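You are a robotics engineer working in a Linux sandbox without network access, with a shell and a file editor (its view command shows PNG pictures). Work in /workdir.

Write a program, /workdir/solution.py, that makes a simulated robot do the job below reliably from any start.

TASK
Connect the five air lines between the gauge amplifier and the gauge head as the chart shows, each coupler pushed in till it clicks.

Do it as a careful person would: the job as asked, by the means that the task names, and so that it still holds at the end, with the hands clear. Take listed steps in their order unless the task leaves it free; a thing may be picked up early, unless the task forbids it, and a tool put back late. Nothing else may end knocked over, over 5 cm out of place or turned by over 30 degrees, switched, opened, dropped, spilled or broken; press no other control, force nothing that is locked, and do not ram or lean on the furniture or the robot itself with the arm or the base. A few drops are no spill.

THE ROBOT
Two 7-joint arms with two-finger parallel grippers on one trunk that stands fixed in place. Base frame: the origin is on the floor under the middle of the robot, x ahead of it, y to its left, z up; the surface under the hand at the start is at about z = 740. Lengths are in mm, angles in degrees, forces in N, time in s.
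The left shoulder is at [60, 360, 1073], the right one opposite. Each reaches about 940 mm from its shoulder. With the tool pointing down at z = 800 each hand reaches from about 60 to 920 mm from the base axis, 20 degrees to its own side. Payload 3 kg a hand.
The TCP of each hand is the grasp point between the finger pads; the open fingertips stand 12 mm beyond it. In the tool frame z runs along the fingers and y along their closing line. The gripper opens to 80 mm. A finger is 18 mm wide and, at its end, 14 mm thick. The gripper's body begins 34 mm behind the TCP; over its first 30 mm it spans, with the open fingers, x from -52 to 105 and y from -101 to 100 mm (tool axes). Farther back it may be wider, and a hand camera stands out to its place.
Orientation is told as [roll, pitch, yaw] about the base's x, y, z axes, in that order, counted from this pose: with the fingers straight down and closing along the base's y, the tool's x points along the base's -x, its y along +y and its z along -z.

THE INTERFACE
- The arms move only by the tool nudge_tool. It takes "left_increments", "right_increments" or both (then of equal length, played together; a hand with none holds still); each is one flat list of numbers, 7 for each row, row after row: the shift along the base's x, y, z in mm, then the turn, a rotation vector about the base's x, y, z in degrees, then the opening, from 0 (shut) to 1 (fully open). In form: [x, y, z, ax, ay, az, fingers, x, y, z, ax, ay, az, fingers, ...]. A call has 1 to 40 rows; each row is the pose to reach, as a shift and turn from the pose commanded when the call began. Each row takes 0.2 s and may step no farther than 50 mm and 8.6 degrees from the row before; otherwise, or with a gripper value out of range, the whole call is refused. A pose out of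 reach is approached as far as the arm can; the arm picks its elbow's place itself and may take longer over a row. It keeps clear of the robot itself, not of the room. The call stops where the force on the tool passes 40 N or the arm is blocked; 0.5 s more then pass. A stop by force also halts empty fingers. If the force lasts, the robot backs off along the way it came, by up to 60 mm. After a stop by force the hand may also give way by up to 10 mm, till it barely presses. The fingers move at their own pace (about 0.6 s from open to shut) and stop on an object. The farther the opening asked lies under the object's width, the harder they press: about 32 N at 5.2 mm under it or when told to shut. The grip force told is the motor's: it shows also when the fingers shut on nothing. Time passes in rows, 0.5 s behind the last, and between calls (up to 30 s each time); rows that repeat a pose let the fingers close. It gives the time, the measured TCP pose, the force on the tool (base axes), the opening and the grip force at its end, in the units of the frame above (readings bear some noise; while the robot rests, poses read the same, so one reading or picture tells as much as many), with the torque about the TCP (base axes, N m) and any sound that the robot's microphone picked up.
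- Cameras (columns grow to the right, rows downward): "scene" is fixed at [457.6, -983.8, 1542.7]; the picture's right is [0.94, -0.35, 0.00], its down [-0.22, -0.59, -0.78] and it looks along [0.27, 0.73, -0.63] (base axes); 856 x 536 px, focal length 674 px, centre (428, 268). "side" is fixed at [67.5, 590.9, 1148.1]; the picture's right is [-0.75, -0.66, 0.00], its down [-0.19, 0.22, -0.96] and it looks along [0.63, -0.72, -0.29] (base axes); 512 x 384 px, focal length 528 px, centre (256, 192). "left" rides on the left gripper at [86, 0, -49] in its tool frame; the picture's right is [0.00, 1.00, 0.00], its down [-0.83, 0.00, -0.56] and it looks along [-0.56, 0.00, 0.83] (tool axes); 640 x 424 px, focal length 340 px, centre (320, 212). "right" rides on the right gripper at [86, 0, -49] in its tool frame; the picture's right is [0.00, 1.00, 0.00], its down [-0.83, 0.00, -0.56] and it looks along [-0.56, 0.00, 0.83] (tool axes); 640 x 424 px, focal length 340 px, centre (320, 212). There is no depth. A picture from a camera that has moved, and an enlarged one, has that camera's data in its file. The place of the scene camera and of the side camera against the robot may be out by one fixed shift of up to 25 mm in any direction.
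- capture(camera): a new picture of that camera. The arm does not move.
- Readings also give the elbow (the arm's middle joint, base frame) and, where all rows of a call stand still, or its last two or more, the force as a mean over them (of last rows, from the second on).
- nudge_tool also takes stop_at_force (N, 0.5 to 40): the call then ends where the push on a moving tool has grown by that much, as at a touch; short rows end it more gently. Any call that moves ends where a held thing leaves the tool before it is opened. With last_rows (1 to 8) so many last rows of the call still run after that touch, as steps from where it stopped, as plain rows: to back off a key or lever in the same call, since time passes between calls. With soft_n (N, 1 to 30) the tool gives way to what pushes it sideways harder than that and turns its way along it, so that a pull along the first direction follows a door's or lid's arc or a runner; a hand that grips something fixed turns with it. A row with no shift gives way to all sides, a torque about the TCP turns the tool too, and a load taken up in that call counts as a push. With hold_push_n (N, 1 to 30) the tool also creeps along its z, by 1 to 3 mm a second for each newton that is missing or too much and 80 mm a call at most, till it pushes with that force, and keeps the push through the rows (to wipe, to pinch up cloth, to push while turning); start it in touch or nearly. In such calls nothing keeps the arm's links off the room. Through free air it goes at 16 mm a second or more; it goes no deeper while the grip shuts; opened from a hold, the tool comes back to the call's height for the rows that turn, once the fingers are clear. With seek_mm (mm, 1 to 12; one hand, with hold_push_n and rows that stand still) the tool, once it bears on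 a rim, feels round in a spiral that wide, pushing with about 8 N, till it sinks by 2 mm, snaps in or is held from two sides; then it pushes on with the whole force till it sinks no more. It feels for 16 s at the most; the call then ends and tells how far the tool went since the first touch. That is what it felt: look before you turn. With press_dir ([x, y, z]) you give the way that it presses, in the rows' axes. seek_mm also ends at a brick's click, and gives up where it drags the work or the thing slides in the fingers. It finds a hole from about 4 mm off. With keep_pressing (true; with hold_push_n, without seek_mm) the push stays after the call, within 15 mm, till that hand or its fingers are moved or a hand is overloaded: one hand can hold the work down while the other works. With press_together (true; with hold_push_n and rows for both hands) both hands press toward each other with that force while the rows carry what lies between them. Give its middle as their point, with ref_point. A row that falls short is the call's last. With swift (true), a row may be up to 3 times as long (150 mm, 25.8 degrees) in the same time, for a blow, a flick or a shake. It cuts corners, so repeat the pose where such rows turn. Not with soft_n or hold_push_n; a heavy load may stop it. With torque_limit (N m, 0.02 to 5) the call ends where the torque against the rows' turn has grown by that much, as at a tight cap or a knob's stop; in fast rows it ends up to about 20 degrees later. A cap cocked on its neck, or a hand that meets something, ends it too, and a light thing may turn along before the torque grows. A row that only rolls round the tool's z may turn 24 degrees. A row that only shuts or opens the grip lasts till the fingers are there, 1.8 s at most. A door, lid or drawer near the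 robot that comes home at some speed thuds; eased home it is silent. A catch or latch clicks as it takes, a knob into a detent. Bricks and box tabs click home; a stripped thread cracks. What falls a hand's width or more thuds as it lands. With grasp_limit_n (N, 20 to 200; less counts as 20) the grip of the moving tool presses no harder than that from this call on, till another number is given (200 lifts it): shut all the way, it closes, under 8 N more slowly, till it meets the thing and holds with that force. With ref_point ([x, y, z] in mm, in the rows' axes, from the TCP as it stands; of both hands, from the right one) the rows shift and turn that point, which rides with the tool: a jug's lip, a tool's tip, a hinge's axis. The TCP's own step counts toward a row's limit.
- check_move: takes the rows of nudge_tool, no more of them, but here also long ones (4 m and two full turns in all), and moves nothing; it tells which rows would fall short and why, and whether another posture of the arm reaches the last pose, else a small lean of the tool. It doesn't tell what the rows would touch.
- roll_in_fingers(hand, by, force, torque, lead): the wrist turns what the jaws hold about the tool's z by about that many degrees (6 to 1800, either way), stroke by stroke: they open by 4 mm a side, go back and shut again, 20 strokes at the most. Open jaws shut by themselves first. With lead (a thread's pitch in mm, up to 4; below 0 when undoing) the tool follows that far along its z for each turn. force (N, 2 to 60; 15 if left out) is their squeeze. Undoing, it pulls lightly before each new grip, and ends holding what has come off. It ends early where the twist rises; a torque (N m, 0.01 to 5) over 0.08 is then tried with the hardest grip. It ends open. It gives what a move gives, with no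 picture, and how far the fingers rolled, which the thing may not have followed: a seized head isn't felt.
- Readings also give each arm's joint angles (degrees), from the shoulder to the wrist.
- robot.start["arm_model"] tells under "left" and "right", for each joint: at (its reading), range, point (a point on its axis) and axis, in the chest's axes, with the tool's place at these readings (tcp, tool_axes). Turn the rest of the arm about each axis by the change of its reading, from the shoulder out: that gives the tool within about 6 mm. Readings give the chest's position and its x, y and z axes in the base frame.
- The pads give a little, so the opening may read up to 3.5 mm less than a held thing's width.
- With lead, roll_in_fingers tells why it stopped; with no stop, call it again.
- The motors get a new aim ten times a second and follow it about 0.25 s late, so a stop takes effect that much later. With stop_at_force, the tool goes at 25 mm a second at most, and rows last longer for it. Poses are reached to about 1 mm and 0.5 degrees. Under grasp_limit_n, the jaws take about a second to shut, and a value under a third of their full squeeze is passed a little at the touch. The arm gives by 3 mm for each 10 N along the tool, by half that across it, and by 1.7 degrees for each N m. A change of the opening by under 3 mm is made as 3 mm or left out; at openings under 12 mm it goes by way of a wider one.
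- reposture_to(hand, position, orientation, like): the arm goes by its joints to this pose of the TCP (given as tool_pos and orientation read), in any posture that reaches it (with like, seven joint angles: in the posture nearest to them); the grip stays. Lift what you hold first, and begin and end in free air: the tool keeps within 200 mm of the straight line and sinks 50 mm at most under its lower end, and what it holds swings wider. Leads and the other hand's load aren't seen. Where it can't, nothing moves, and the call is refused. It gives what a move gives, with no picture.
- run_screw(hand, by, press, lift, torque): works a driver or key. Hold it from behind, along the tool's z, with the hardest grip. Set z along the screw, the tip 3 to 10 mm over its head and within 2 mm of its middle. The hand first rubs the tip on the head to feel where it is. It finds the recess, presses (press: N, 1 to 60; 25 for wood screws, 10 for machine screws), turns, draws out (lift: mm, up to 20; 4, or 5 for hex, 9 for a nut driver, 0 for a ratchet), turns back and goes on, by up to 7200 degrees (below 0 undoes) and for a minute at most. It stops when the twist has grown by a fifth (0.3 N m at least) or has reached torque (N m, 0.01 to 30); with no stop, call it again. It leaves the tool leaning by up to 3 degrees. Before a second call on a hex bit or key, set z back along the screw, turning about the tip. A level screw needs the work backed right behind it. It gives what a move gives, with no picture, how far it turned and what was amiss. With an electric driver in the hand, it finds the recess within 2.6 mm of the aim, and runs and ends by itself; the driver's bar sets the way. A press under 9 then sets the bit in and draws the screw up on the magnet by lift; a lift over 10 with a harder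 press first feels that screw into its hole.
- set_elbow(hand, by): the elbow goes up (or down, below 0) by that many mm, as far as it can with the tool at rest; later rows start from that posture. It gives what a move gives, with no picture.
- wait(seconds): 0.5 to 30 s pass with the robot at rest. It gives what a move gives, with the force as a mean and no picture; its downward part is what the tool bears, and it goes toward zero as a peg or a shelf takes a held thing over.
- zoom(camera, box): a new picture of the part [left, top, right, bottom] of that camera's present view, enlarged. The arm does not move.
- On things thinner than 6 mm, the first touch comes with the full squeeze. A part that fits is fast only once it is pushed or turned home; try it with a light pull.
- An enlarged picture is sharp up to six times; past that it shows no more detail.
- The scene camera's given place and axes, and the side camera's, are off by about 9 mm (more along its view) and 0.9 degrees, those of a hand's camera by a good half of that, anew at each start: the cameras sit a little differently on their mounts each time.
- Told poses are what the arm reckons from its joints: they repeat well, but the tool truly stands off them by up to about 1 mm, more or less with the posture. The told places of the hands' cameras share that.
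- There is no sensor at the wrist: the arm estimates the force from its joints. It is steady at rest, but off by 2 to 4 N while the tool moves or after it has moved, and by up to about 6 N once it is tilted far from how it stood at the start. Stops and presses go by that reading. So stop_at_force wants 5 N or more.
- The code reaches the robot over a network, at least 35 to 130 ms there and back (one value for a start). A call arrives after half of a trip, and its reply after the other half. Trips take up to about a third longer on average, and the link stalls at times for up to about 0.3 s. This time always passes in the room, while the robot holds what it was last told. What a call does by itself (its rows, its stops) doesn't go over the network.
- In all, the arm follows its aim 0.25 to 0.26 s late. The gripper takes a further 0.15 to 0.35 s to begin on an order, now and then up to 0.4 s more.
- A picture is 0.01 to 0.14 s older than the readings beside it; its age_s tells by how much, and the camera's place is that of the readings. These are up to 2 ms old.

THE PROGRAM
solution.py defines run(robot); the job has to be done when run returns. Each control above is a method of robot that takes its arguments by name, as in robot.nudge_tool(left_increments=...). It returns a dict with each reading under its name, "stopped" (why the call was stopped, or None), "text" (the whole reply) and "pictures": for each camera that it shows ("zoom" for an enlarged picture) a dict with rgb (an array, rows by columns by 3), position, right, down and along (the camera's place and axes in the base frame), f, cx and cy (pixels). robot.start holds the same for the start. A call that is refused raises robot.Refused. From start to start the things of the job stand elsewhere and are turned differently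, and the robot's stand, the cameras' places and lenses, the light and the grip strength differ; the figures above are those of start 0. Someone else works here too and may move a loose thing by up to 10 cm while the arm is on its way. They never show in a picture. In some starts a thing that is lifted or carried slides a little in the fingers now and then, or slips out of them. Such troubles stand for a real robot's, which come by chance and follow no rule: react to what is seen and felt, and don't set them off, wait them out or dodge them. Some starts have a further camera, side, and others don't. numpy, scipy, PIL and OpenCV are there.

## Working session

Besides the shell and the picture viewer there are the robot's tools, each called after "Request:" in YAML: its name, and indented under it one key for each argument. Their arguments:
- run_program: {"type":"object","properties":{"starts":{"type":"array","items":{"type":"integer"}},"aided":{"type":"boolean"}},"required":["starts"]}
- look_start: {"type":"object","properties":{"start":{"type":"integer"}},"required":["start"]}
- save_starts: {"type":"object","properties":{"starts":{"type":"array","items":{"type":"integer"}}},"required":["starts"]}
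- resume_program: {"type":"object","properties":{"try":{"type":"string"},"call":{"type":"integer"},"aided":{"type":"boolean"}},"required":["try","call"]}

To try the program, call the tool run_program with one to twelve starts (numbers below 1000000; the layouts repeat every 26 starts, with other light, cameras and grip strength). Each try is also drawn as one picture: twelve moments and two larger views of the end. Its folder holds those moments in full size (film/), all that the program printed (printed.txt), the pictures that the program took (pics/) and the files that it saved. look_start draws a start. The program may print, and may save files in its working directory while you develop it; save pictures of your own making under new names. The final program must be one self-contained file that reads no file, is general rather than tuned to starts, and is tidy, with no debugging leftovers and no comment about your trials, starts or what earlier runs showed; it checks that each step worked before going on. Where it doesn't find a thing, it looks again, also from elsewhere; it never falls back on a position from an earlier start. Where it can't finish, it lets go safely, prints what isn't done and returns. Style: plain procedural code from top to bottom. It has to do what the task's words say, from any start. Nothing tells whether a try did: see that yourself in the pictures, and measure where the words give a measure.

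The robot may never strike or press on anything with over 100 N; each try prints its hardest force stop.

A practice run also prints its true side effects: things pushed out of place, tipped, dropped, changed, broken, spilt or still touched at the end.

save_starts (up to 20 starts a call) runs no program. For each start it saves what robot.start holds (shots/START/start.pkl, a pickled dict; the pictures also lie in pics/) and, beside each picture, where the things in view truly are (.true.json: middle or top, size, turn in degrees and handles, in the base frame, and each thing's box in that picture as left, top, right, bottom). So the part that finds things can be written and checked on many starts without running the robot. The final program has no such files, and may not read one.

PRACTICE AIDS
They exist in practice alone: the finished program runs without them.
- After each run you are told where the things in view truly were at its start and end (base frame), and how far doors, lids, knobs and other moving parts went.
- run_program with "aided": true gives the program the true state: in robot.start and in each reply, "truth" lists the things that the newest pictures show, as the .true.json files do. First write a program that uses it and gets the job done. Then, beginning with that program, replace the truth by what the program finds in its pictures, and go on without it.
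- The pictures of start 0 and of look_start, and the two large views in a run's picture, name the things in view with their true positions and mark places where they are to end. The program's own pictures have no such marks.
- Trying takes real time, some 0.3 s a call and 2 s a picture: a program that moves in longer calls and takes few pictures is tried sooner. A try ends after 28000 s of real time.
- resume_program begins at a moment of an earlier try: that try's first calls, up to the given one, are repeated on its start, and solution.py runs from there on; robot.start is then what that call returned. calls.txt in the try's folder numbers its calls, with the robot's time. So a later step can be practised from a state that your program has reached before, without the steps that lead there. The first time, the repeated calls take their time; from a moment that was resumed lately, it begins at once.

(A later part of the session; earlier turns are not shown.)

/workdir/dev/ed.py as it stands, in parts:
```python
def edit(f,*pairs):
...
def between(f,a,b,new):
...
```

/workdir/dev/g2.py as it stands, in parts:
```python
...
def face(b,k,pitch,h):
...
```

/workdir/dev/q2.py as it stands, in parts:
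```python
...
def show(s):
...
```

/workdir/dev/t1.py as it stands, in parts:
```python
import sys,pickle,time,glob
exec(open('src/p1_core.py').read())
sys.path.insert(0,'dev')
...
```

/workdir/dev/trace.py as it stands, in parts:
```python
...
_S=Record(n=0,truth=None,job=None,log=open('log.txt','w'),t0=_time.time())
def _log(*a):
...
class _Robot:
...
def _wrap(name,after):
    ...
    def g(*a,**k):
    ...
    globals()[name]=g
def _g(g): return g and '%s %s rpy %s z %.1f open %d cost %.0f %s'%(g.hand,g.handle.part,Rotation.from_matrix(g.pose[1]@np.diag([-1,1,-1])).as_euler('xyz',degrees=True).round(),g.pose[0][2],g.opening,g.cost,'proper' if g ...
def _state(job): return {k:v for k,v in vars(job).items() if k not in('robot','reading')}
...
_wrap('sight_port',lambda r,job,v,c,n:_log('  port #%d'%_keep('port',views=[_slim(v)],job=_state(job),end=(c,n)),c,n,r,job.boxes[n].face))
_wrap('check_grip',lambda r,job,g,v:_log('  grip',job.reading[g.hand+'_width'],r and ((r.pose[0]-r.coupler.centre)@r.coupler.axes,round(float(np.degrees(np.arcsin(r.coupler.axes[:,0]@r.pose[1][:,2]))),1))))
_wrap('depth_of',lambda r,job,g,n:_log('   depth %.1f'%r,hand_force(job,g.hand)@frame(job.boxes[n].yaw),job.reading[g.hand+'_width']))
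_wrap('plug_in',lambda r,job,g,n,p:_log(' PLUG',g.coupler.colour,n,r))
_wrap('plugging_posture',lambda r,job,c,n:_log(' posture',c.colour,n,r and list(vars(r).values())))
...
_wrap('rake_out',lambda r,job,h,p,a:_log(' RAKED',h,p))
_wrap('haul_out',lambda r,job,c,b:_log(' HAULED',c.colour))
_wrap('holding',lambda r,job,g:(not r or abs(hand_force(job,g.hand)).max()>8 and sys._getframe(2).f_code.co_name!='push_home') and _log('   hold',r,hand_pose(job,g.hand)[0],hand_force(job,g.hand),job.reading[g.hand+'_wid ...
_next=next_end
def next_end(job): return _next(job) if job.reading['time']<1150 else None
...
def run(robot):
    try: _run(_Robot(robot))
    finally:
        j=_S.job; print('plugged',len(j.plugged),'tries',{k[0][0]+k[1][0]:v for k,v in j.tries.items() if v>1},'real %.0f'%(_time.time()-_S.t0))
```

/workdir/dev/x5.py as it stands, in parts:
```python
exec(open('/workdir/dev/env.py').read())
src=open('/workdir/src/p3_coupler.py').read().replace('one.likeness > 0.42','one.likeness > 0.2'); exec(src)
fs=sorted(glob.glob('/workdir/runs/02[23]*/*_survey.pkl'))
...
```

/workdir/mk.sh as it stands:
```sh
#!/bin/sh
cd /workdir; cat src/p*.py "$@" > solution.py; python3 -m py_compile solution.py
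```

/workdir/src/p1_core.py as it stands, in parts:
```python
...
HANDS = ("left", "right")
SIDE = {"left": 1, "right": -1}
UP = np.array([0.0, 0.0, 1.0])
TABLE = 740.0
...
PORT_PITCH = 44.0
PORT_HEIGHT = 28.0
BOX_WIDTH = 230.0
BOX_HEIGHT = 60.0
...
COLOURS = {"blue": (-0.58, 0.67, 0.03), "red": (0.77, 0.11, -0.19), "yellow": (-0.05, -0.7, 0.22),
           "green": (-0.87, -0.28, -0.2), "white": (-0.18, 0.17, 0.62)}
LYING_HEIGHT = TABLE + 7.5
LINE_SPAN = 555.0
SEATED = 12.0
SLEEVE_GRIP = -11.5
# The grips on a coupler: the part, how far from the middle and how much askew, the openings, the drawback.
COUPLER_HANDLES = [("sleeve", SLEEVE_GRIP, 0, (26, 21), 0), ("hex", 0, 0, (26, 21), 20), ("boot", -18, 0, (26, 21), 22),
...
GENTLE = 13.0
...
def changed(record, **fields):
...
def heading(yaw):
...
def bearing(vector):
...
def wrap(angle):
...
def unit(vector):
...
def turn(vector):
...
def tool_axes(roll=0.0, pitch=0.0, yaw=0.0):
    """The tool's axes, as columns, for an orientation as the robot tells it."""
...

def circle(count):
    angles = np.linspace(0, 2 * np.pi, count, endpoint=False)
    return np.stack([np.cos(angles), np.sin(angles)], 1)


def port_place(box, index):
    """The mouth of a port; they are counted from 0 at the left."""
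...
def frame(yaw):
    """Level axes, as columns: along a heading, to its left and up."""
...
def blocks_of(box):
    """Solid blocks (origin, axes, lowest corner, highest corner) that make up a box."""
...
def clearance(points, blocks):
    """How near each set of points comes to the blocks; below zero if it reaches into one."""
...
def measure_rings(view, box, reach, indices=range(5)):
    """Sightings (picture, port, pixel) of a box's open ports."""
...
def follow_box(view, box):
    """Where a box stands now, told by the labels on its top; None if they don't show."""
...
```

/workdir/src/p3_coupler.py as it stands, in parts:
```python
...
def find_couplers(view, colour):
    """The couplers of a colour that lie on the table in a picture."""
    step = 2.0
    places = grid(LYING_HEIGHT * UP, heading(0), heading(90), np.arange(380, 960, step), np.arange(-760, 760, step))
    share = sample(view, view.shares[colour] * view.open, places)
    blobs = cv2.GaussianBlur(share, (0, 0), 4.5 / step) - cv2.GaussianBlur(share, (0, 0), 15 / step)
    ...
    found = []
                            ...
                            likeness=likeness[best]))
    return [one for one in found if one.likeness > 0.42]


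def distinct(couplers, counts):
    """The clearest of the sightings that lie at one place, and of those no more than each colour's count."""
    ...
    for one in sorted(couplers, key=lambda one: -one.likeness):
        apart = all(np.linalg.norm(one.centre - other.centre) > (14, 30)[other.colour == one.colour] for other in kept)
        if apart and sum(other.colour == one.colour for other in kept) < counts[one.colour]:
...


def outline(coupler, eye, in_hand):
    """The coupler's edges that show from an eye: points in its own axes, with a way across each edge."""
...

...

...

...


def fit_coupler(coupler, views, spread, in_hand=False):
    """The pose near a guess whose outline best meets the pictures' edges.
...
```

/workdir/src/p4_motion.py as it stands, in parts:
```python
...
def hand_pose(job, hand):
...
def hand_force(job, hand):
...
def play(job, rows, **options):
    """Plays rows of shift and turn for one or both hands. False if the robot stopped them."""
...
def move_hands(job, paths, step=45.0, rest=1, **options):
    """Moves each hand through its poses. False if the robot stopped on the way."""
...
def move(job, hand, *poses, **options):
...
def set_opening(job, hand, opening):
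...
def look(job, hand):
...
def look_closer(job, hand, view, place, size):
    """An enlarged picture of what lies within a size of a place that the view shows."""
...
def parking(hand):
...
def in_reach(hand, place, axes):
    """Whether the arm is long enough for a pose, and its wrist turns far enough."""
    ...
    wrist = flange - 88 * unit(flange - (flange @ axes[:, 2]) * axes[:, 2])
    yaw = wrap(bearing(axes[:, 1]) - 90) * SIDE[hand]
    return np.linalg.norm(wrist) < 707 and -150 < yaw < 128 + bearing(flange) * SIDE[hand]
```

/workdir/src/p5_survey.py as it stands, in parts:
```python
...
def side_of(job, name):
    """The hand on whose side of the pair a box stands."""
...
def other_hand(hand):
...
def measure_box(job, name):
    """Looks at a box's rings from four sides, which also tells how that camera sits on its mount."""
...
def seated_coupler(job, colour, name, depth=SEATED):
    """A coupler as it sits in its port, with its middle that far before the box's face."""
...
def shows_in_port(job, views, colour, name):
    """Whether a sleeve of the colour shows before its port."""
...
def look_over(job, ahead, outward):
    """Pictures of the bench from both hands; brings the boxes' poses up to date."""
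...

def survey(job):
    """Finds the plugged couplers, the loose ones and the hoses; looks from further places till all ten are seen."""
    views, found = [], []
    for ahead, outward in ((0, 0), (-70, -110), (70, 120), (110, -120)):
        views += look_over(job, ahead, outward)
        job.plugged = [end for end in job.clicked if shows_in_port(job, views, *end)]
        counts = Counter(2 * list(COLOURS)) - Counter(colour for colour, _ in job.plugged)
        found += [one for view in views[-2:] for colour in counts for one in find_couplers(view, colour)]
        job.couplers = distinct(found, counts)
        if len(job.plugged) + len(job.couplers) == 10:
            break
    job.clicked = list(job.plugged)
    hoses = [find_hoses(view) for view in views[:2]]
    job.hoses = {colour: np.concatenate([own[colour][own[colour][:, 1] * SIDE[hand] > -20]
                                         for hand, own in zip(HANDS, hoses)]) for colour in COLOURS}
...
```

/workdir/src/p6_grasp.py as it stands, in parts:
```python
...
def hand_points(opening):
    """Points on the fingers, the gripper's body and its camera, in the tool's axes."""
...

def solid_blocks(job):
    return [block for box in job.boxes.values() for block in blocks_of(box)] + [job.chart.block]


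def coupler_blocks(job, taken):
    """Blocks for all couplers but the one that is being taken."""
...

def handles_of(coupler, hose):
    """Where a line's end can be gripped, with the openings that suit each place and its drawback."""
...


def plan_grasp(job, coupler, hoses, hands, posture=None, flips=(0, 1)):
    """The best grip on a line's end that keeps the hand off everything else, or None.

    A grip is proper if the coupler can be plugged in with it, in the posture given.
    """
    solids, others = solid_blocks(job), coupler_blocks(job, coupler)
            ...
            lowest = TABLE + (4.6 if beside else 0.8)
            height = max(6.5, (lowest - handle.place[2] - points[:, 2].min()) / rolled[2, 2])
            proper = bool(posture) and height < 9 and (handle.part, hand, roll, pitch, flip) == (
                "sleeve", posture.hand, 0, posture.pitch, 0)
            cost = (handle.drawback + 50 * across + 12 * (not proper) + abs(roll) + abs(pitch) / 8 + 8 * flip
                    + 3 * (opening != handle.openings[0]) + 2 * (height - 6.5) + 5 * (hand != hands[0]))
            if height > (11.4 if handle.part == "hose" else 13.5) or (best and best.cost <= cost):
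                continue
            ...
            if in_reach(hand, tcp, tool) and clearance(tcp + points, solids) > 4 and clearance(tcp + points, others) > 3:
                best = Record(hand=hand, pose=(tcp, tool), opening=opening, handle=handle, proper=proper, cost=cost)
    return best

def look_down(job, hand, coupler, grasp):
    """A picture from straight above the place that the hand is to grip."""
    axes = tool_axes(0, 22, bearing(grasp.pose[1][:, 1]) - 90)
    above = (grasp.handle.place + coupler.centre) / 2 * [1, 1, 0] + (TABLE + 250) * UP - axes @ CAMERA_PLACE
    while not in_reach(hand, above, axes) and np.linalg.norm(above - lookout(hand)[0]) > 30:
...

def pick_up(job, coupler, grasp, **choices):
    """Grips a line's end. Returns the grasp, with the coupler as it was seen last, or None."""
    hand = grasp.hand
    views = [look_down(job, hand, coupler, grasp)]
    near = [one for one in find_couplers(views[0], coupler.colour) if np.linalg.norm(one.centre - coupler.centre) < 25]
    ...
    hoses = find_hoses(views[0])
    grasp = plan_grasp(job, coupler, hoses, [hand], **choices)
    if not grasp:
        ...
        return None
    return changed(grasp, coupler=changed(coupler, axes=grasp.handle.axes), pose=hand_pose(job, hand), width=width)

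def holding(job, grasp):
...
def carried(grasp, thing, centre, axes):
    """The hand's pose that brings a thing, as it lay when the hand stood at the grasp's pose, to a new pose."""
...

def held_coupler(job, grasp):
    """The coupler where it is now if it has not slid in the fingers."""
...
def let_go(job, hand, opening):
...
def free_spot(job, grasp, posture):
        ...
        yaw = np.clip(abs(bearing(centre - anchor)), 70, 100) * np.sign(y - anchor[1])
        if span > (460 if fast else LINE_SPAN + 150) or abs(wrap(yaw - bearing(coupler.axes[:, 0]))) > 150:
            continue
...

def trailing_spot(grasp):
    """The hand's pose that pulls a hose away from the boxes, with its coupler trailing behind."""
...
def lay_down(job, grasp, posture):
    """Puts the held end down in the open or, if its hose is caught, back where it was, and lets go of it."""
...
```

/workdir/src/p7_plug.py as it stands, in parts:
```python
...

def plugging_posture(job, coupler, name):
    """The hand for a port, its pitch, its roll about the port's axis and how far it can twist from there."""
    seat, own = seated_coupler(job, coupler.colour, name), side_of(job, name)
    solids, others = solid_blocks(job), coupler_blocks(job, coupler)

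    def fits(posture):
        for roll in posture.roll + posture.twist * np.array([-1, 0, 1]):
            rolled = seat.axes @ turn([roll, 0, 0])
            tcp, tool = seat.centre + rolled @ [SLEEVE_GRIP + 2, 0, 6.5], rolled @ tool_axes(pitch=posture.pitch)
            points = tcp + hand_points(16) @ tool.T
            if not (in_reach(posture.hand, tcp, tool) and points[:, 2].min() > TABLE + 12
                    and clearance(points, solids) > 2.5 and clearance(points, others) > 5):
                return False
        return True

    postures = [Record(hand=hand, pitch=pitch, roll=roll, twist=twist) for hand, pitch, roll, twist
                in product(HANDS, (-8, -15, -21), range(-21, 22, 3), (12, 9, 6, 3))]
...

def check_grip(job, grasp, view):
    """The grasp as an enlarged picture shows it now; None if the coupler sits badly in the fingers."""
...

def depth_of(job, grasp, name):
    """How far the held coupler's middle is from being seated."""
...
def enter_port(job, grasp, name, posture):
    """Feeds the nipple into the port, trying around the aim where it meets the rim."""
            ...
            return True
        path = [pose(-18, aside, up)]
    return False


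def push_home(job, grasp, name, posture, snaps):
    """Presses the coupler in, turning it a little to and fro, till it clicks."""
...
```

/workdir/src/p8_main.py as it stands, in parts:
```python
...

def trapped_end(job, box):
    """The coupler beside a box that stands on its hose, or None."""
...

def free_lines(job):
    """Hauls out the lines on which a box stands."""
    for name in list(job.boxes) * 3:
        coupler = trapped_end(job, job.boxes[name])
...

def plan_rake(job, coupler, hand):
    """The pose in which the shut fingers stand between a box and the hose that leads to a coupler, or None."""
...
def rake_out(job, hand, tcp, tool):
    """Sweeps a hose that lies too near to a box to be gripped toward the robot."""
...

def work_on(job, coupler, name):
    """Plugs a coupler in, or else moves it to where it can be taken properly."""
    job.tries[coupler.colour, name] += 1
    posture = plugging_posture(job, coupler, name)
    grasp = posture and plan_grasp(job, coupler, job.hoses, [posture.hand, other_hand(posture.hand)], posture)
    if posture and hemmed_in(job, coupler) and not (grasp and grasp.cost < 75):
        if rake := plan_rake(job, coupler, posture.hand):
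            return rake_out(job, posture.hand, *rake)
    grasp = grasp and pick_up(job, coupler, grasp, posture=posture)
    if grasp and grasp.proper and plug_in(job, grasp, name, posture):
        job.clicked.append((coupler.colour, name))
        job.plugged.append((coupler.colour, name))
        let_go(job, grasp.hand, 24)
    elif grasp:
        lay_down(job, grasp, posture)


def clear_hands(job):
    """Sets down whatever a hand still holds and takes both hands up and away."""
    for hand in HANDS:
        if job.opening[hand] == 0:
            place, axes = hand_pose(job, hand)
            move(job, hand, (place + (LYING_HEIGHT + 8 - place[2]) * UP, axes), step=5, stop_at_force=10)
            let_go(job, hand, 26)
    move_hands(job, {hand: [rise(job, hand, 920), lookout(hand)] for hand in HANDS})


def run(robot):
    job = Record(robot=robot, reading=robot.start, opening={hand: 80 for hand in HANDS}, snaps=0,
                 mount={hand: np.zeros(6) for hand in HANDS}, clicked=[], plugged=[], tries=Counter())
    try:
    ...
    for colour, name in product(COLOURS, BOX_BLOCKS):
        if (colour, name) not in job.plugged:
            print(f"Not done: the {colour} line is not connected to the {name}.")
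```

```bash
cd /workdir && cat > /tmp/e.py <<'EOF'
exec(open('/workdir/dev/ed.py').read())
edit('p1_core.py',('SLEEVE_GRIP = -11.5\n','SLEEVE_GRIP, GRIP_HEIGHT = -11.5, 6.5\n'),
 ('''def circle(count):''','''def tool_yaw(axes):
    return wrap(bearing(axes[:, 1]) - 90)


def circle(count):'''))
edit('p3_coupler.py',('one.likeness > 0.42','one.likeness > 0.3'),('(14, 30)[other','(14, 60)[other'))
edit('p4_motion.py',('''    yaw = wrap(bearing(axes[:, 1]) - 90) * SIDE[hand]
    return np.linalg.norm(wrist) < 707 and -150 < yaw < 128 + bearing(flange) * SIDE[hand]''',
'''    return np.linalg.norm(wrist) < 707 and -150 < tool_yaw(axes) * SIDE[hand] < 128 + bearing(flange) * SIDE[hand]'''))
between('p5_survey.py','def survey(job)','    hoses = [find_hoses','''def survey(job):
    """Finds the plugged couplers, the loose ones and the hoses; looks from further places till all ten are clear."""
    views, found = [], []
    for ahead, outward in ((0, 0), (-70, -110), (70, 120), (110, -120)):
        views += look_over(job, ahead, outward)
        job.plugged = [end for end in job.entered if shows_in_port(job, views, *end)]
        counts = Counter(2 * list(COLOURS)) - Counter(colour for colour, _ in job.plugged)
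        found += [one for view in views[-2:] for colour in counts for one in find_couplers(view, colour)]
        seats = [seated_coupler(job, *end) for end in job.plugged]
        job.couplers = distinct([one for one in found if all(apart(one, seat) for seat in seats
                                                             if seat.colour == one.colour)], counts)
        if len(job.plugged) + sum(one.likeness > 0.5 for one in job.couplers) == 10:
            break
''')
between('p3_coupler.py','def distinct(','def outline','''def apart(one, other):
    """Whether two sightings can be of different couplers."""
    return np.linalg.norm(one.centre - other.centre) > (60 if one.colour == other.colour else 14)


def distinct(couplers, counts):
    """The clearest of the sightings that lie at one place, and of those no more than each colour's count."""
    kept = []
    for one in sorted(couplers, key=lambda one: -one.likeness):
        wanted = sum(other.colour == one.colour for other in kept) < counts[one.colour]
        if wanted and all(apart(one, other) for other in kept):
            kept.append(one)
    return kept


''')
edit('p6_grasp.py',
 ('''def handles_of(''','''def proper_grip(coupler, pitch, roll=0):
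    """The hand's pose that has a coupler's sleeve deep between the pads."""
    rolled = coupler.axes @ turn([roll, 0, 0])
    return coupler.centre + rolled @ [SLEEVE_GRIP, 0, GRIP_HEIGHT], rolled @ tool_axes(pitch=pitch)


def handles_of('''),
 ('''    A grip is proper if the coupler can be plugged in with it, in the posture given.
''','''    A grip is direct if it lets the coupler be taken to its port, where the hand is to stand in the posture given.
'''),
 ('height = max(6.5, (lowest','height = max(GRIP_HEIGHT, (lowest'),
 ('''            proper = bool(posture) and height < 9 and (handle.part, hand, roll, pitch, flip) == (
                "sleeve", posture.hand, 0, posture.pitch, 0)
            cost = (handle.drawback + 50 * across + 12 * (not proper) + abs(roll) + abs(pitch) / 8 + 8 * flip
                    + 3 * (opening != handle.openings[0]) + 2 * (height - 6.5) + 5 * (hand != hands[0]))
''','''            direct = bool(posture) and hand == posture.hand and handle.part != "hose" and pitch <= 0 and not flip
            cost = (handle.drawback + 50 * across + abs(roll) + 2 * (height - GRIP_HEIGHT) + 8 * flip
                    + (6 * (pitch != posture.pitch) if direct else 30 + abs(pitch) / 8)
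                    + 3 * (opening != handle.openings[0]) + 5 * (hand != hands[0]))
'''),
 ('''                best = Record(hand=hand, pose=(tcp, tool), opening=opening, handle=handle, proper=proper, cost=cost)''',
  '''                best = Record(hand=hand, pose=(tcp, tool), opening=opening, handle=handle, flip=flip, direct=direct,
                              coupler=changed(coupler, axes=rolled), cost=cost)'''),
 ('tool_axes(0, 22, bearing(grasp.pose[1][:, 1]) - 90)','tool_axes(0, 22, tool_yaw(grasp.pose[1]))'),
 ('def look_down(job, hand, coupler, grasp):','def look_down(job, grasp):'),
 ('''    axes = tool_axes(0, 22,''','''    hand, axes = grasp.hand, tool_axes(0, 22,'''),
 ('(grasp.handle.place + coupler.centre)','(grasp.handle.place + grasp.coupler.centre)'),
 ('def pick_up(job, coupler, grasp, **choices):','def pick_up(job, coupler, grasp, posture=None):'),
 ('''    hand = grasp.hand
    views = [look_down(job, hand, coupler, grasp)]''','''    hand, flips = grasp.hand, [grasp.flip]
    views = [look_down(job, grasp)]'''),
 ('[hand], **choices)','[hand], posture, flips)'),
 ('changed(grasp, coupler=changed(coupler, axes=grasp.handle.axes), pose=hand_pose(job, hand), width=width)','changed(grasp, pose=hand_pose(job, hand), width=width)'),
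 )
between('p6_grasp.py','        if span > (460 if fast','def trailing_spot','''        if span < (460 if fast else LINE_SPAN + 150):
            room = clutter.query(centre + np.outer((-20, -10, 10), heading(yaw)))[0].min()
            cost = (np.linalg.norm(centre - here) / 4 + 5 * max(42 - room, 0) + 3 * max(500 - x, 0) / 4
                    + abs(span - (435 if fast else LINE_SPAN - 10)) / 3 + max(span - LINE_SPAN, 0))
            spots.append((cost, Record(centre=centre, axes=frame(yaw))))
    for _, spot in sorted(spots, key=lambda entry: entry[0]):
        now, then = carried(grasp, levelled(coupler), spot.centre, spot.axes), proper_grip(spot, posture.pitch)
        if (abs(tool_yaw(now[1]) - tool_yaw(grasp.pose[1])) < 150 and in_reach(grasp.hand, *now)
                and in_reach(posture.hand, *then) and hand_clearance(now, 26, solids) > 10
                and hand_clearance(then, 26, solids) > 15):
            return now
    return None


''')
edit('p6_grasp.py',('''def solid_blocks(job):''','''def hand_clearance(pose, opening, blocks):
    return clearance(pose[0] + hand_points(opening) @ pose[1].T, blocks)


def solid_blocks(job):'''),('''def held_coupler(''','''def levelled(coupler):
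    return changed(coupler, axes=frame(bearing(coupler.axes[:, 0])))


def held_coupler('''))

between('p7_plug.py','def plugging_posture','    postures = [','''def plugging_posture(job, coupler, name):
    """The hand for a port, its pitch, its roll about the port's axis and how far it can twist from there."""
    seat, own = seated_coupler(job, coupler.colour, name, SEATED - 2), side_of(job, name)
    solids, others = solid_blocks(job), coupler_blocks(job, coupler)

    def fits(posture):
        for roll in posture.roll + posture.twist * np.array([-1, 0, 1]):
            tcp, tool = proper_grip(seat, posture.pitch, roll)
            points = tcp + hand_points(16) @ tool.T
            if not (in_reach(posture.hand, tcp, tool) and points[:, 2].min() > TABLE + 12
                    and clearance(points, solids) > 2.5 and clearance(points, others) > 5):
                return False
        return True

''')
between('p7_plug.py','def check_grip','def depth_of','''def check_grip(job, grasp, view, posture):
    """The grasp as an enlarged picture shows it now, and whether it is fit for plugging in."""
    width = job.reading[grasp.hand + "_width"]
    if not 12.3 < width < 14.8:
        return grasp, False
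    place, axes = hand_pose(job, grasp.hand)
    guess = held_coupler(job, grasp)
    ahead = unit(guess.axes[:, 0] - (guess.axes[:, 0] @ axes[:, 1]) * axes[:, 1])
    guess = changed(guess, centre=guess.centre - ((guess.centre - place) @ axes[:, 1]) * axes[:, 1],
                    axes=np.stack([ahead, axes[:, 1], np.cross(ahead, axes[:, 1])], 1))
    closer = look_closer(job, grasp.hand, view, guess.centre - 8 * ahead, 16)
    coupler = fit_coupler(guess, [closer], [1.5, 0.7, 2.5, 5, 0.5], in_hand=True)
    along, _, below = (place - coupler.centre) @ coupler.axes
    pitch = -np.degrees(np.arcsin(coupler.axes[:, 0] @ axes[:, 2]))
    fit = -16.5 < along < -8 and 1 < below < 9.5 and -9 < pitch - posture.pitch < 6
    return changed(grasp, coupler=coupler, pose=(place, axes), width=width), fit


def regrip(job, grasp, box, posture):
    """Rests the held coupler on a box's top, loosens the fingers and takes it properly."""
    hand = grasp.hand
    for back, aside in product((42, 26), np.array([0, 40, 80]) * SIDE[hand]):
        centre = box.face + frame(box.yaw) @ [back, aside, BOX_HEIGHT - PORT_HEIGHT + LYING_HEIGHT - TABLE]
        resting = changed(grasp.coupler, centre=centre, axes=frame(box.yaw))
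        tcp, tool = carried(grasp, grasp.coupler, centre + UP, resting.axes)
        proper = proper_grip(changed(resting, centre=centre + 0.5 * UP), posture.pitch)
        if in_reach(hand, tcp, tool) and in_reach(hand, *proper):
            break
    if not move(job, hand, (tcp + 10 * UP, tool), step=20, stop_at_force=GENTLE) or not holding(job, grasp):
        return grasp
    move(job, hand, (tcp, tool), step=3, stop_at_force=8)
    set_opening(job, hand, 20)
    move(job, hand, proper, step=3, stop_at_force=10)
    set_opening(job, hand, 0)
    return changed(grasp, coupler=resting, pose=hand_pose(job, hand))


def sight_port(job, view, colour, name):
    """Brings the box's pose up to date from a picture taken over the port. False if it doesn't show."""
    box, index = follow_box(view, job.boxes[name]), job.chart.ports[colour][name]
    if not box:
        return False
    nearest = sorted(range(5), key=lambda other: abs(other - index))[:3]
    for _, other, pixel in measure_rings(view, box, 5, nearest)[:1]:
        ray, port = np.append(pixel - view.middle, view.focal) @ view.axes, port_place(box, other)
        box = changed(box, face=box.face + view.eye + ray * (port[2] - view.eye[2]) / ray[2] - port)
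    job.boxes[name] = box
    return True


''')
between('p7_plug.py','def push_home',None,'''def push_home(job, grasp, name, posture):
    """Presses the coupler in, turning it a little to and fro, till it clicks, and lets go of it.

    The push grows while the coupler sticks and eases where the box gives way.
    """
    hand, ahead, end = grasp.hand, heading(job.boxes[name].yaw), (grasp.coupler.colour, name)
    rows = [np.r_[0, 0, 0, part * posture.twist * ahead] for part in (0.5, 1, 0.5, 0, -0.5, -1, -0.5, 0, 0)]
    push, depth, snaps = 9.0, depth_of(job, grasp, name), job.snaps
    for _ in range(25):
        clicked = job.snaps > snaps
        offset = held_coupler(job, grasp).centre - hand_pose(job, hand)[0]
        done = play(job, {hand: rows}, hold_push_n=push, press_dir=ahead.tolist(),
                    ref_point=(offset - (offset @ ahead) * ahead).tolist())
        before, depth = depth, depth_of(job, grasp, name)
        if clicked or depth < (-0.5 if job.snaps > snaps else -7) or not done or not holding(job, grasp):
            break
        if before - depth < 0.5:
            push = min(push + 1.5, 25)
        elif before - depth > 0.8 and depth < 0.5:
            push = max(push - 1.5, 6)
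    job.entered[end] = job.snaps > snaps
    let_go(job, hand, 24)


def plug_in(job, grasp, name, posture):
    """Carries the held coupler to its port and pushes it home. False if it could not be entered."""
    hand, colour = grasp.hand, grasp.coupler.colour
    for aside in np.array([-24, -24, 24, -24]) * SIDE[side_of(job, name)]:
        place, axes = hand_pose(job, hand)
        seat = seated_coupler(job, colour, name)
        clear = place + 25 * UP - 5 * held_coupler(job, grasp).axes[:, 0], axes
        over = carried(grasp, grasp.coupler, seat.centre + seat.axes @ [-26, aside, 105], seat.axes)
        if not (holding(job, grasp) and move(job, hand, clear, over, step=20, rest=2, stop_at_force=GENTLE)):
            return False
        view = look(job, hand)
        if holding(job, grasp) and sight_port(job, view, colour, name):
            grasp, fit = check_grip(job, grasp, view, posture)
            if not fit:
                grasp = regrip(job, grasp, job.boxes[name], posture)
            elif enter_port(job, grasp, name, posture):
                push_home(job, grasp, name, posture)
                return True
    return False


def press_again(job, colour, name):
    """Grips a coupler that sits in its port but has not clicked, and pushes it home."""
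    job.tries[colour, name] += 1
    posture = plugging_posture(job, seated_coupler(job, colour, name), name)
    if not posture:
        return
    hand = posture.hand
    job.opening[hand] = 24
    tcp, tool = proper_grip(seated_coupler(job, colour, name), posture.pitch)
    move_hands(job, {hand: [(tcp + 105 * UP, tool)], other_hand(hand): [parking(other_hand(hand))]}, rest=2)
    if not sight_port(job, look(job, hand), colour, name):
        return
    coupler = seated_coupler(job, colour, name, SEATED + 3)
    tcp, tool = proper_grip(coupler, posture.pitch, posture.roll)
    reached = move(job, hand, (tcp - 30 * tool[:, 2], tool), (tcp, tool), step=8, stop_at_force=10)
    width = set_opening(job, hand, 0) if reached else 0
    if width > 12:
        push_home(job, Record(hand=hand, coupler=coupler, width=width, pose=hand_pose(job, hand)), name, posture)
    else:
        let_go(job, hand, 24)
''')
edit('p7_plug.py',('''        path = [pose(-18, aside, up)]
    return False''','''        path = [pose(-18, aside, up)]
    move(job, hand, pose(-24, 0, 0), step=6)
    return False'''))

between('p8_main.py','def trapped_end','def plan_rake','''def stands_on_hose(box):
    return box.face[2] + abs(box.slope) * 2 * PORT_PITCH > TABLE + PORT_HEIGHT + 2.3


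def push_box(job, name, face, yaw):
    """Slides a box backward to a pose, with the open fingers high on its face."""
    hand, box = side_of(job, name), job.boxes[name]

    def pose(face, yaw, back, up=0):
        level = face * [1, 1, 0] + (TABLE + 57 + up) * UP
        return level + frame(yaw) @ [back - 9, 40 * SIDE[hand], 0], tool_axes(0, -20, yaw)

    job.opening[hand] = 80
    move_hands(job, {hand: [pose(box.face, box.yaw, -25, 100)], other_hand(hand): [parking(other_hand(hand))]})
    if move(job, hand, pose(box.face, box.yaw, -25, 40), pose(box.face, box.yaw, -12), step=15):
        move(job, hand, pose(face, yaw, 0), step=3, rest=2)
        job.boxes[name] = changed(box, face=face, yaw=yaw)
    move(job, hand, pose(face, yaw, -25), pose(face, yaw, -40, 100), step=25)


def haul_out(job, box):
    """Pulls a short way toward the robot on the line whose hose runs under a box from its outer side."""
    hand = side_of(job, box.name)
    corner = box.face + SIDE[hand] * BOX_WIDTH / 2 * heading(box.yaw + 90)
    trails = [(clearance(one.centre - np.outer(np.arange(25, 260, 10), one.axes[:, 0]), blocks_of(box)), one)
              for one in job.couplers if (one.centre - corner) @ (corner - box.face) > 0]
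    gap, coupler = min(trails, key=lambda trail: trail[0], default=(np.inf, None))
    grasp = gap < 25 and plan_grasp(job, coupler, job.hoses, [hand], flips=[1])
    grasp = grasp and pick_up(job, coupler, grasp)
    if not grasp:
        return
    level = levelled(grasp.coupler)
    span, end = np.linalg.norm((level.centre - corner)[:2]), box.yaw + SIDE[hand] * 165
    swing = [(span - 10, yaw) for yaw in np.linspace(bearing(level.centre - corner), end, 9)[1:]]
    pull = [(distance, end) for distance in np.arange(span + 5, span + 70, 15)]
    move(job, hand, (grasp.pose[0] + 25 * UP - 8 * level.axes[:, 0], grasp.pose[1]), step=10)
    strained = 0
    for distance, yaw in swing + pull:
        move(job, hand, carried(grasp, level, corner + distance * heading(yaw) + 8 * UP, frame(yaw)), step=6, rest=2)
        strained += np.linalg.norm(hand_force(job, hand)) > 8
        if strained == 3 or not holding(job, grasp):
            break
    lay_down(job, grasp, Record(hand=hand, pitch=-8))


def free_lines(job):
    """Gets each box off the hose that it stands on: slides it back a little and, if need be, pulls on the hose.

    The pull draws the box forward again, so that it stays near its place.
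    """
    for name, home in list(job.boxes.items()):
        for back, swing, haul in ((18, 0, False), (27, 6, False)) + ((0, 0, True), (27, 6, False)) * 3:
            if not stands_on_hose(job.boxes[name]):
                break
            if haul:
                survey(job)
                haul_out(job, job.boxes[name])
                look_over(job, 0, 0)
            else:
                push_box(job, name, home.face + back * heading(home.yaw), home.yaw - swing * SIDE[side_of(job, name)])
            job.opening = {hand: 80 for hand in HANDS}
            measure_box(job, name)


def hemmed_in(job, coupler):
    """Whether a coupler lies so near to a box that the hand can't take it squarely."""
    return hand_clearance(proper_grip(coupler, -8), 26, solid_blocks(job)) < 8


''')
between('p8_main.py','def work_on','def clear_hands','''def work_on(job, coupler, name):
    """Plugs a coupler in, or else moves it to where it can be taken better."""
    job.tries[coupler.colour, name] += 1
    posture = plugging_posture(job, coupler, name)
    grasp = posture and plan_grasp(job, coupler, job.hoses, [posture.hand, other_hand(posture.hand)], posture)
    if posture and hemmed_in(job, coupler) and not (grasp and grasp.cost < 90):
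        if rake := plan_rake(job, coupler, posture.hand):
            return rake_out(job, posture.hand, *rake)
    grasp = grasp and pick_up(job, coupler, grasp, posture)
    if grasp and not (grasp.direct and plug_in(job, grasp, name, posture)):
        lay_down(job, grasp, posture)


def connect_lines(job):
    while True:
        survey(job)
        unclicked = [end for end in job.plugged if not job.entered[end] and job.tries[end] < 10]
        if unclicked:
            press_again(job, *unclicked[0])
        elif end := next_end(job):
            work_on(job, *end)
        else:
            return


''')
edit('p8_main.py',('clicked=[], plugged=[]','entered={}, plugged=[]'),('''        survey(job)
        free_lines(job)
        while end := next_end(job):
            work_on(job, *end)
            survey(job)
''','''        free_lines(job)
        connect_lines(job)
'''),('''        if (colour, name) not in job.plugged:
            print''','''        if (colour, name) not in job.plugged or not job.entered[colour, name]:
            print'''))
t=open('/workdir/dev/trace.py').read()
t=t.replace("'proper' if g.proper else ''","'direct' if g.direct else ''")
t=t.replace("_wrap('check_grip',lambda r,job,g,v:_log('  grip',job.reading[g.hand+'_width'],r and ((r.pose[0]-r.coupler.centre)@r.coupler.axes,round(float(np.degrees(np.arcsin(r.coupler.axes[:,0]@r.pose[1][:,2]))),1))))",
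"_wrap('check_grip',lambda r,job,g,v,p:_log('  grip',r[1],job.reading[g.hand+'_width'],(r[0].pose[0]-r[0].coupler.centre)@r[0].coupler.axes,'%.1f/%d'%(-np.degrees(np.arcsin(r[0].coupler.axes[:,0]@r[0].pose[1][:,2])),p.pitch)))\n_wrap('regrip',lambda r,job,g,b,p:_log('  REGRIP',job.reading[g.hand+'_width'],hand_pose(job,g.hand)[0]))\n_wrap('push_box',lambda r,job,n,f,y:_log(' PUSHED',n,f))\n_wrap('press_again',lambda r,job,c,n:_log(' AGAIN',c,n,job.entered[c,n]))")
t=t.replace("_log(' PLUG',g.coupler.colour,n,r)","_log(' PLUG',g.coupler.colour,n,r,job.entered.get((g.coupler.colour,n)))")
t=t.replace("lambda r,job,c,b:_log(' HAULED',c.colour)","lambda r,job,b:_log(' HAULED')").replace("<1150","<1400")
t=t.replace("print('plugged',len(j.plugged),","print('plugged',len(j.plugged),'clicked',sum(j.entered.values()),")
open('/workdir/dev/trace.py','w').write(t)
EOF
python3 /tmp/e.py && ./mk.sh dev/trace.py && python3 -m pyflakes solution.py 2>&1 | head; cat dev/q3.py | head -30
```

```text
python3.13: No module named pyflakes
from env import *
for f in ['022_start0/001','022_start0/004','022_start0/081','022_start0/083','022_start0/012','022_start1/001','022_start15/001','022_start15/005','022_start23/001','022_start23/035']:
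    d=pickle.load(open('/workdir/runs/%s_survey.pkl'%f,'rb')); job=Record(**d['job']); job.clicked=job.plugged; job.tries=Counter()
    V=[find_colours(v,fixtures(job)) for v in d['views']]
    survey.__globals__["look_over"]=lambda *a: V
    t=time.time(); survey(job)
    print(f,len(job.plugged),len(job.couplers),'trapped',[(lambda c:c and c.colour)(trapped_end(job,b)) for b in job.boxes.values()],'%.1fs'%(time.time()-t),'lik',min(c.likeness for c in job.couplers).round(2))
    for c in job.couplers:
        if hemmed_in(job,c):
            t=time.time(); g=plan_grasp(job,c,job.hoses,['left','right'] if c.axes[1,0]>0 else ['right','left'],Record(hand='left',pitch=-8))
            print('    hemmed',c.colour,c.centre,g and (g.hand,g.handle.part,g.handle.place,g.opening,round(g.cost)),'%.1fs'%(time.time()-t),(plan_rake(job,c,'left') or [None])[0])
    e=next_end(job); print('    next',e[0].colour,e[1])
```

```bash
cd /workdir && sed -i 's/\[back - 9, 40 \* SIDE/[back - 5, 40 * SIDE/' src/p8_main.py && python3 - <<'EOF'
t=open('/workdir/dev/trace.py').read()
t=t.replace("_next=next_end","_wrap('measure_boxes',lambda r,job:setattr(_S,'home',dict(job.boxes)))\n_next=next_end")
t=t.replace("'real %.0f'","'moved',[(n[0],round(float(np.linalg.norm((b.face+80*heading(b.yaw)-_S.home[n].face-80*heading(_S.home[n].yaw))[:2]))),round(float(b.yaw-_S.home[n].yaw))) for n,b in j.boxes.items()],'real %.0f'")
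open('/workdir/dev/trace.py','w').write(t)
EOF
./mk.sh dev/trace.py && python3 - <<'EOF'
import ast,builtins,symtable
src=open('/workdir/solution.py').read()
ns={}; exec(src.split('# ======== development')[0],ns)
st=symtable.symtable(src.split('# ======== development')[0],'s','exec')
def walk(t):
    for s in t.get_symbols():
        if s.is_global() and s.get_name() not in ns and not hasattr(builtins,s.get_name()): print('undefined',t.get_name(),s.get_name())
    for c in t.get_children(): walk(c)
walk(st)
EOF
cat > dev/undef.py <<'EOF'
import builtins,symtable,glob,re
src=''.join(open(f).read() for f in sorted(glob.glob('/workdir/src/p*.py')))
ns={}; exec(src,ns)
def walk(t):
    for s in t.get_symbols():
        if s.is_global() and s.get_name() not in ns and not hasattr(builtins,s.get_name()): print('undefined',t.get_name(),s.get_name())
        if t.get_type()=='function' and s.is_local() and not s.is_referenced() and s.get_name()!='_' and not any(s.get_name() in [x.get_name() for x in c.get_symbols()] for c in t.get_children()): print('unused',t.get_name(),s.get_name())
    for c in t.get_children(): walk(c)
walk(symtable.symtable(src,'s','exec'))
for k in ns:
    if not k.startswith('__') and len(re.findall(r'\b'+k+r'\b',src))<2: print('unused global',k)
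print('long',[i+1 for i,l in enumerate(src.split('\n')) if len(l)>120], len(src.split('\n')))
EOF
python3 dev/undef.py
```

```text
unused blocks_of foot
unused find_port_rows brass
unused genexpr .0
unused measure_rings reach
unused measure_rings brass
unused follow_box view
unused follow_box known
unused read_labels back
unused read_labels right
unused read_labels ink
unused match_glyphs down
unused match_glyphs right
unused match_glyphs labels
unused match_glyphs scale
unused match_glyphs image
unused match_glyphs glyph
unused part sides
unused part height
unused genexpr .0
unused genexpr .0
unused genexpr .0
unused move_hands step
unused move_hands base
unused find_boxes ahead
unused find_boxes aside
unused find_boxes height
unused genexpr .0
unused genexpr .0
unused measure_boxes attempt
unused measure_boxes ahead
unused measure_boxes aside
unused genexpr .0
unused shows_in_port shift
unused genexpr .0
unused look_over ahead
unused look_over outward
unused survey seats
unused survey hoses
unused genexpr .0
unused genexpr .0
unused genexpr .0
unused coupler_blocks taken
unused handles_of yaw
unused free_spot block
unused push_home posture
unused genexpr .0
unused genexpr .0
unused genexpr .0
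unused global run
long [821, 855, 868, 1284] 1339
```

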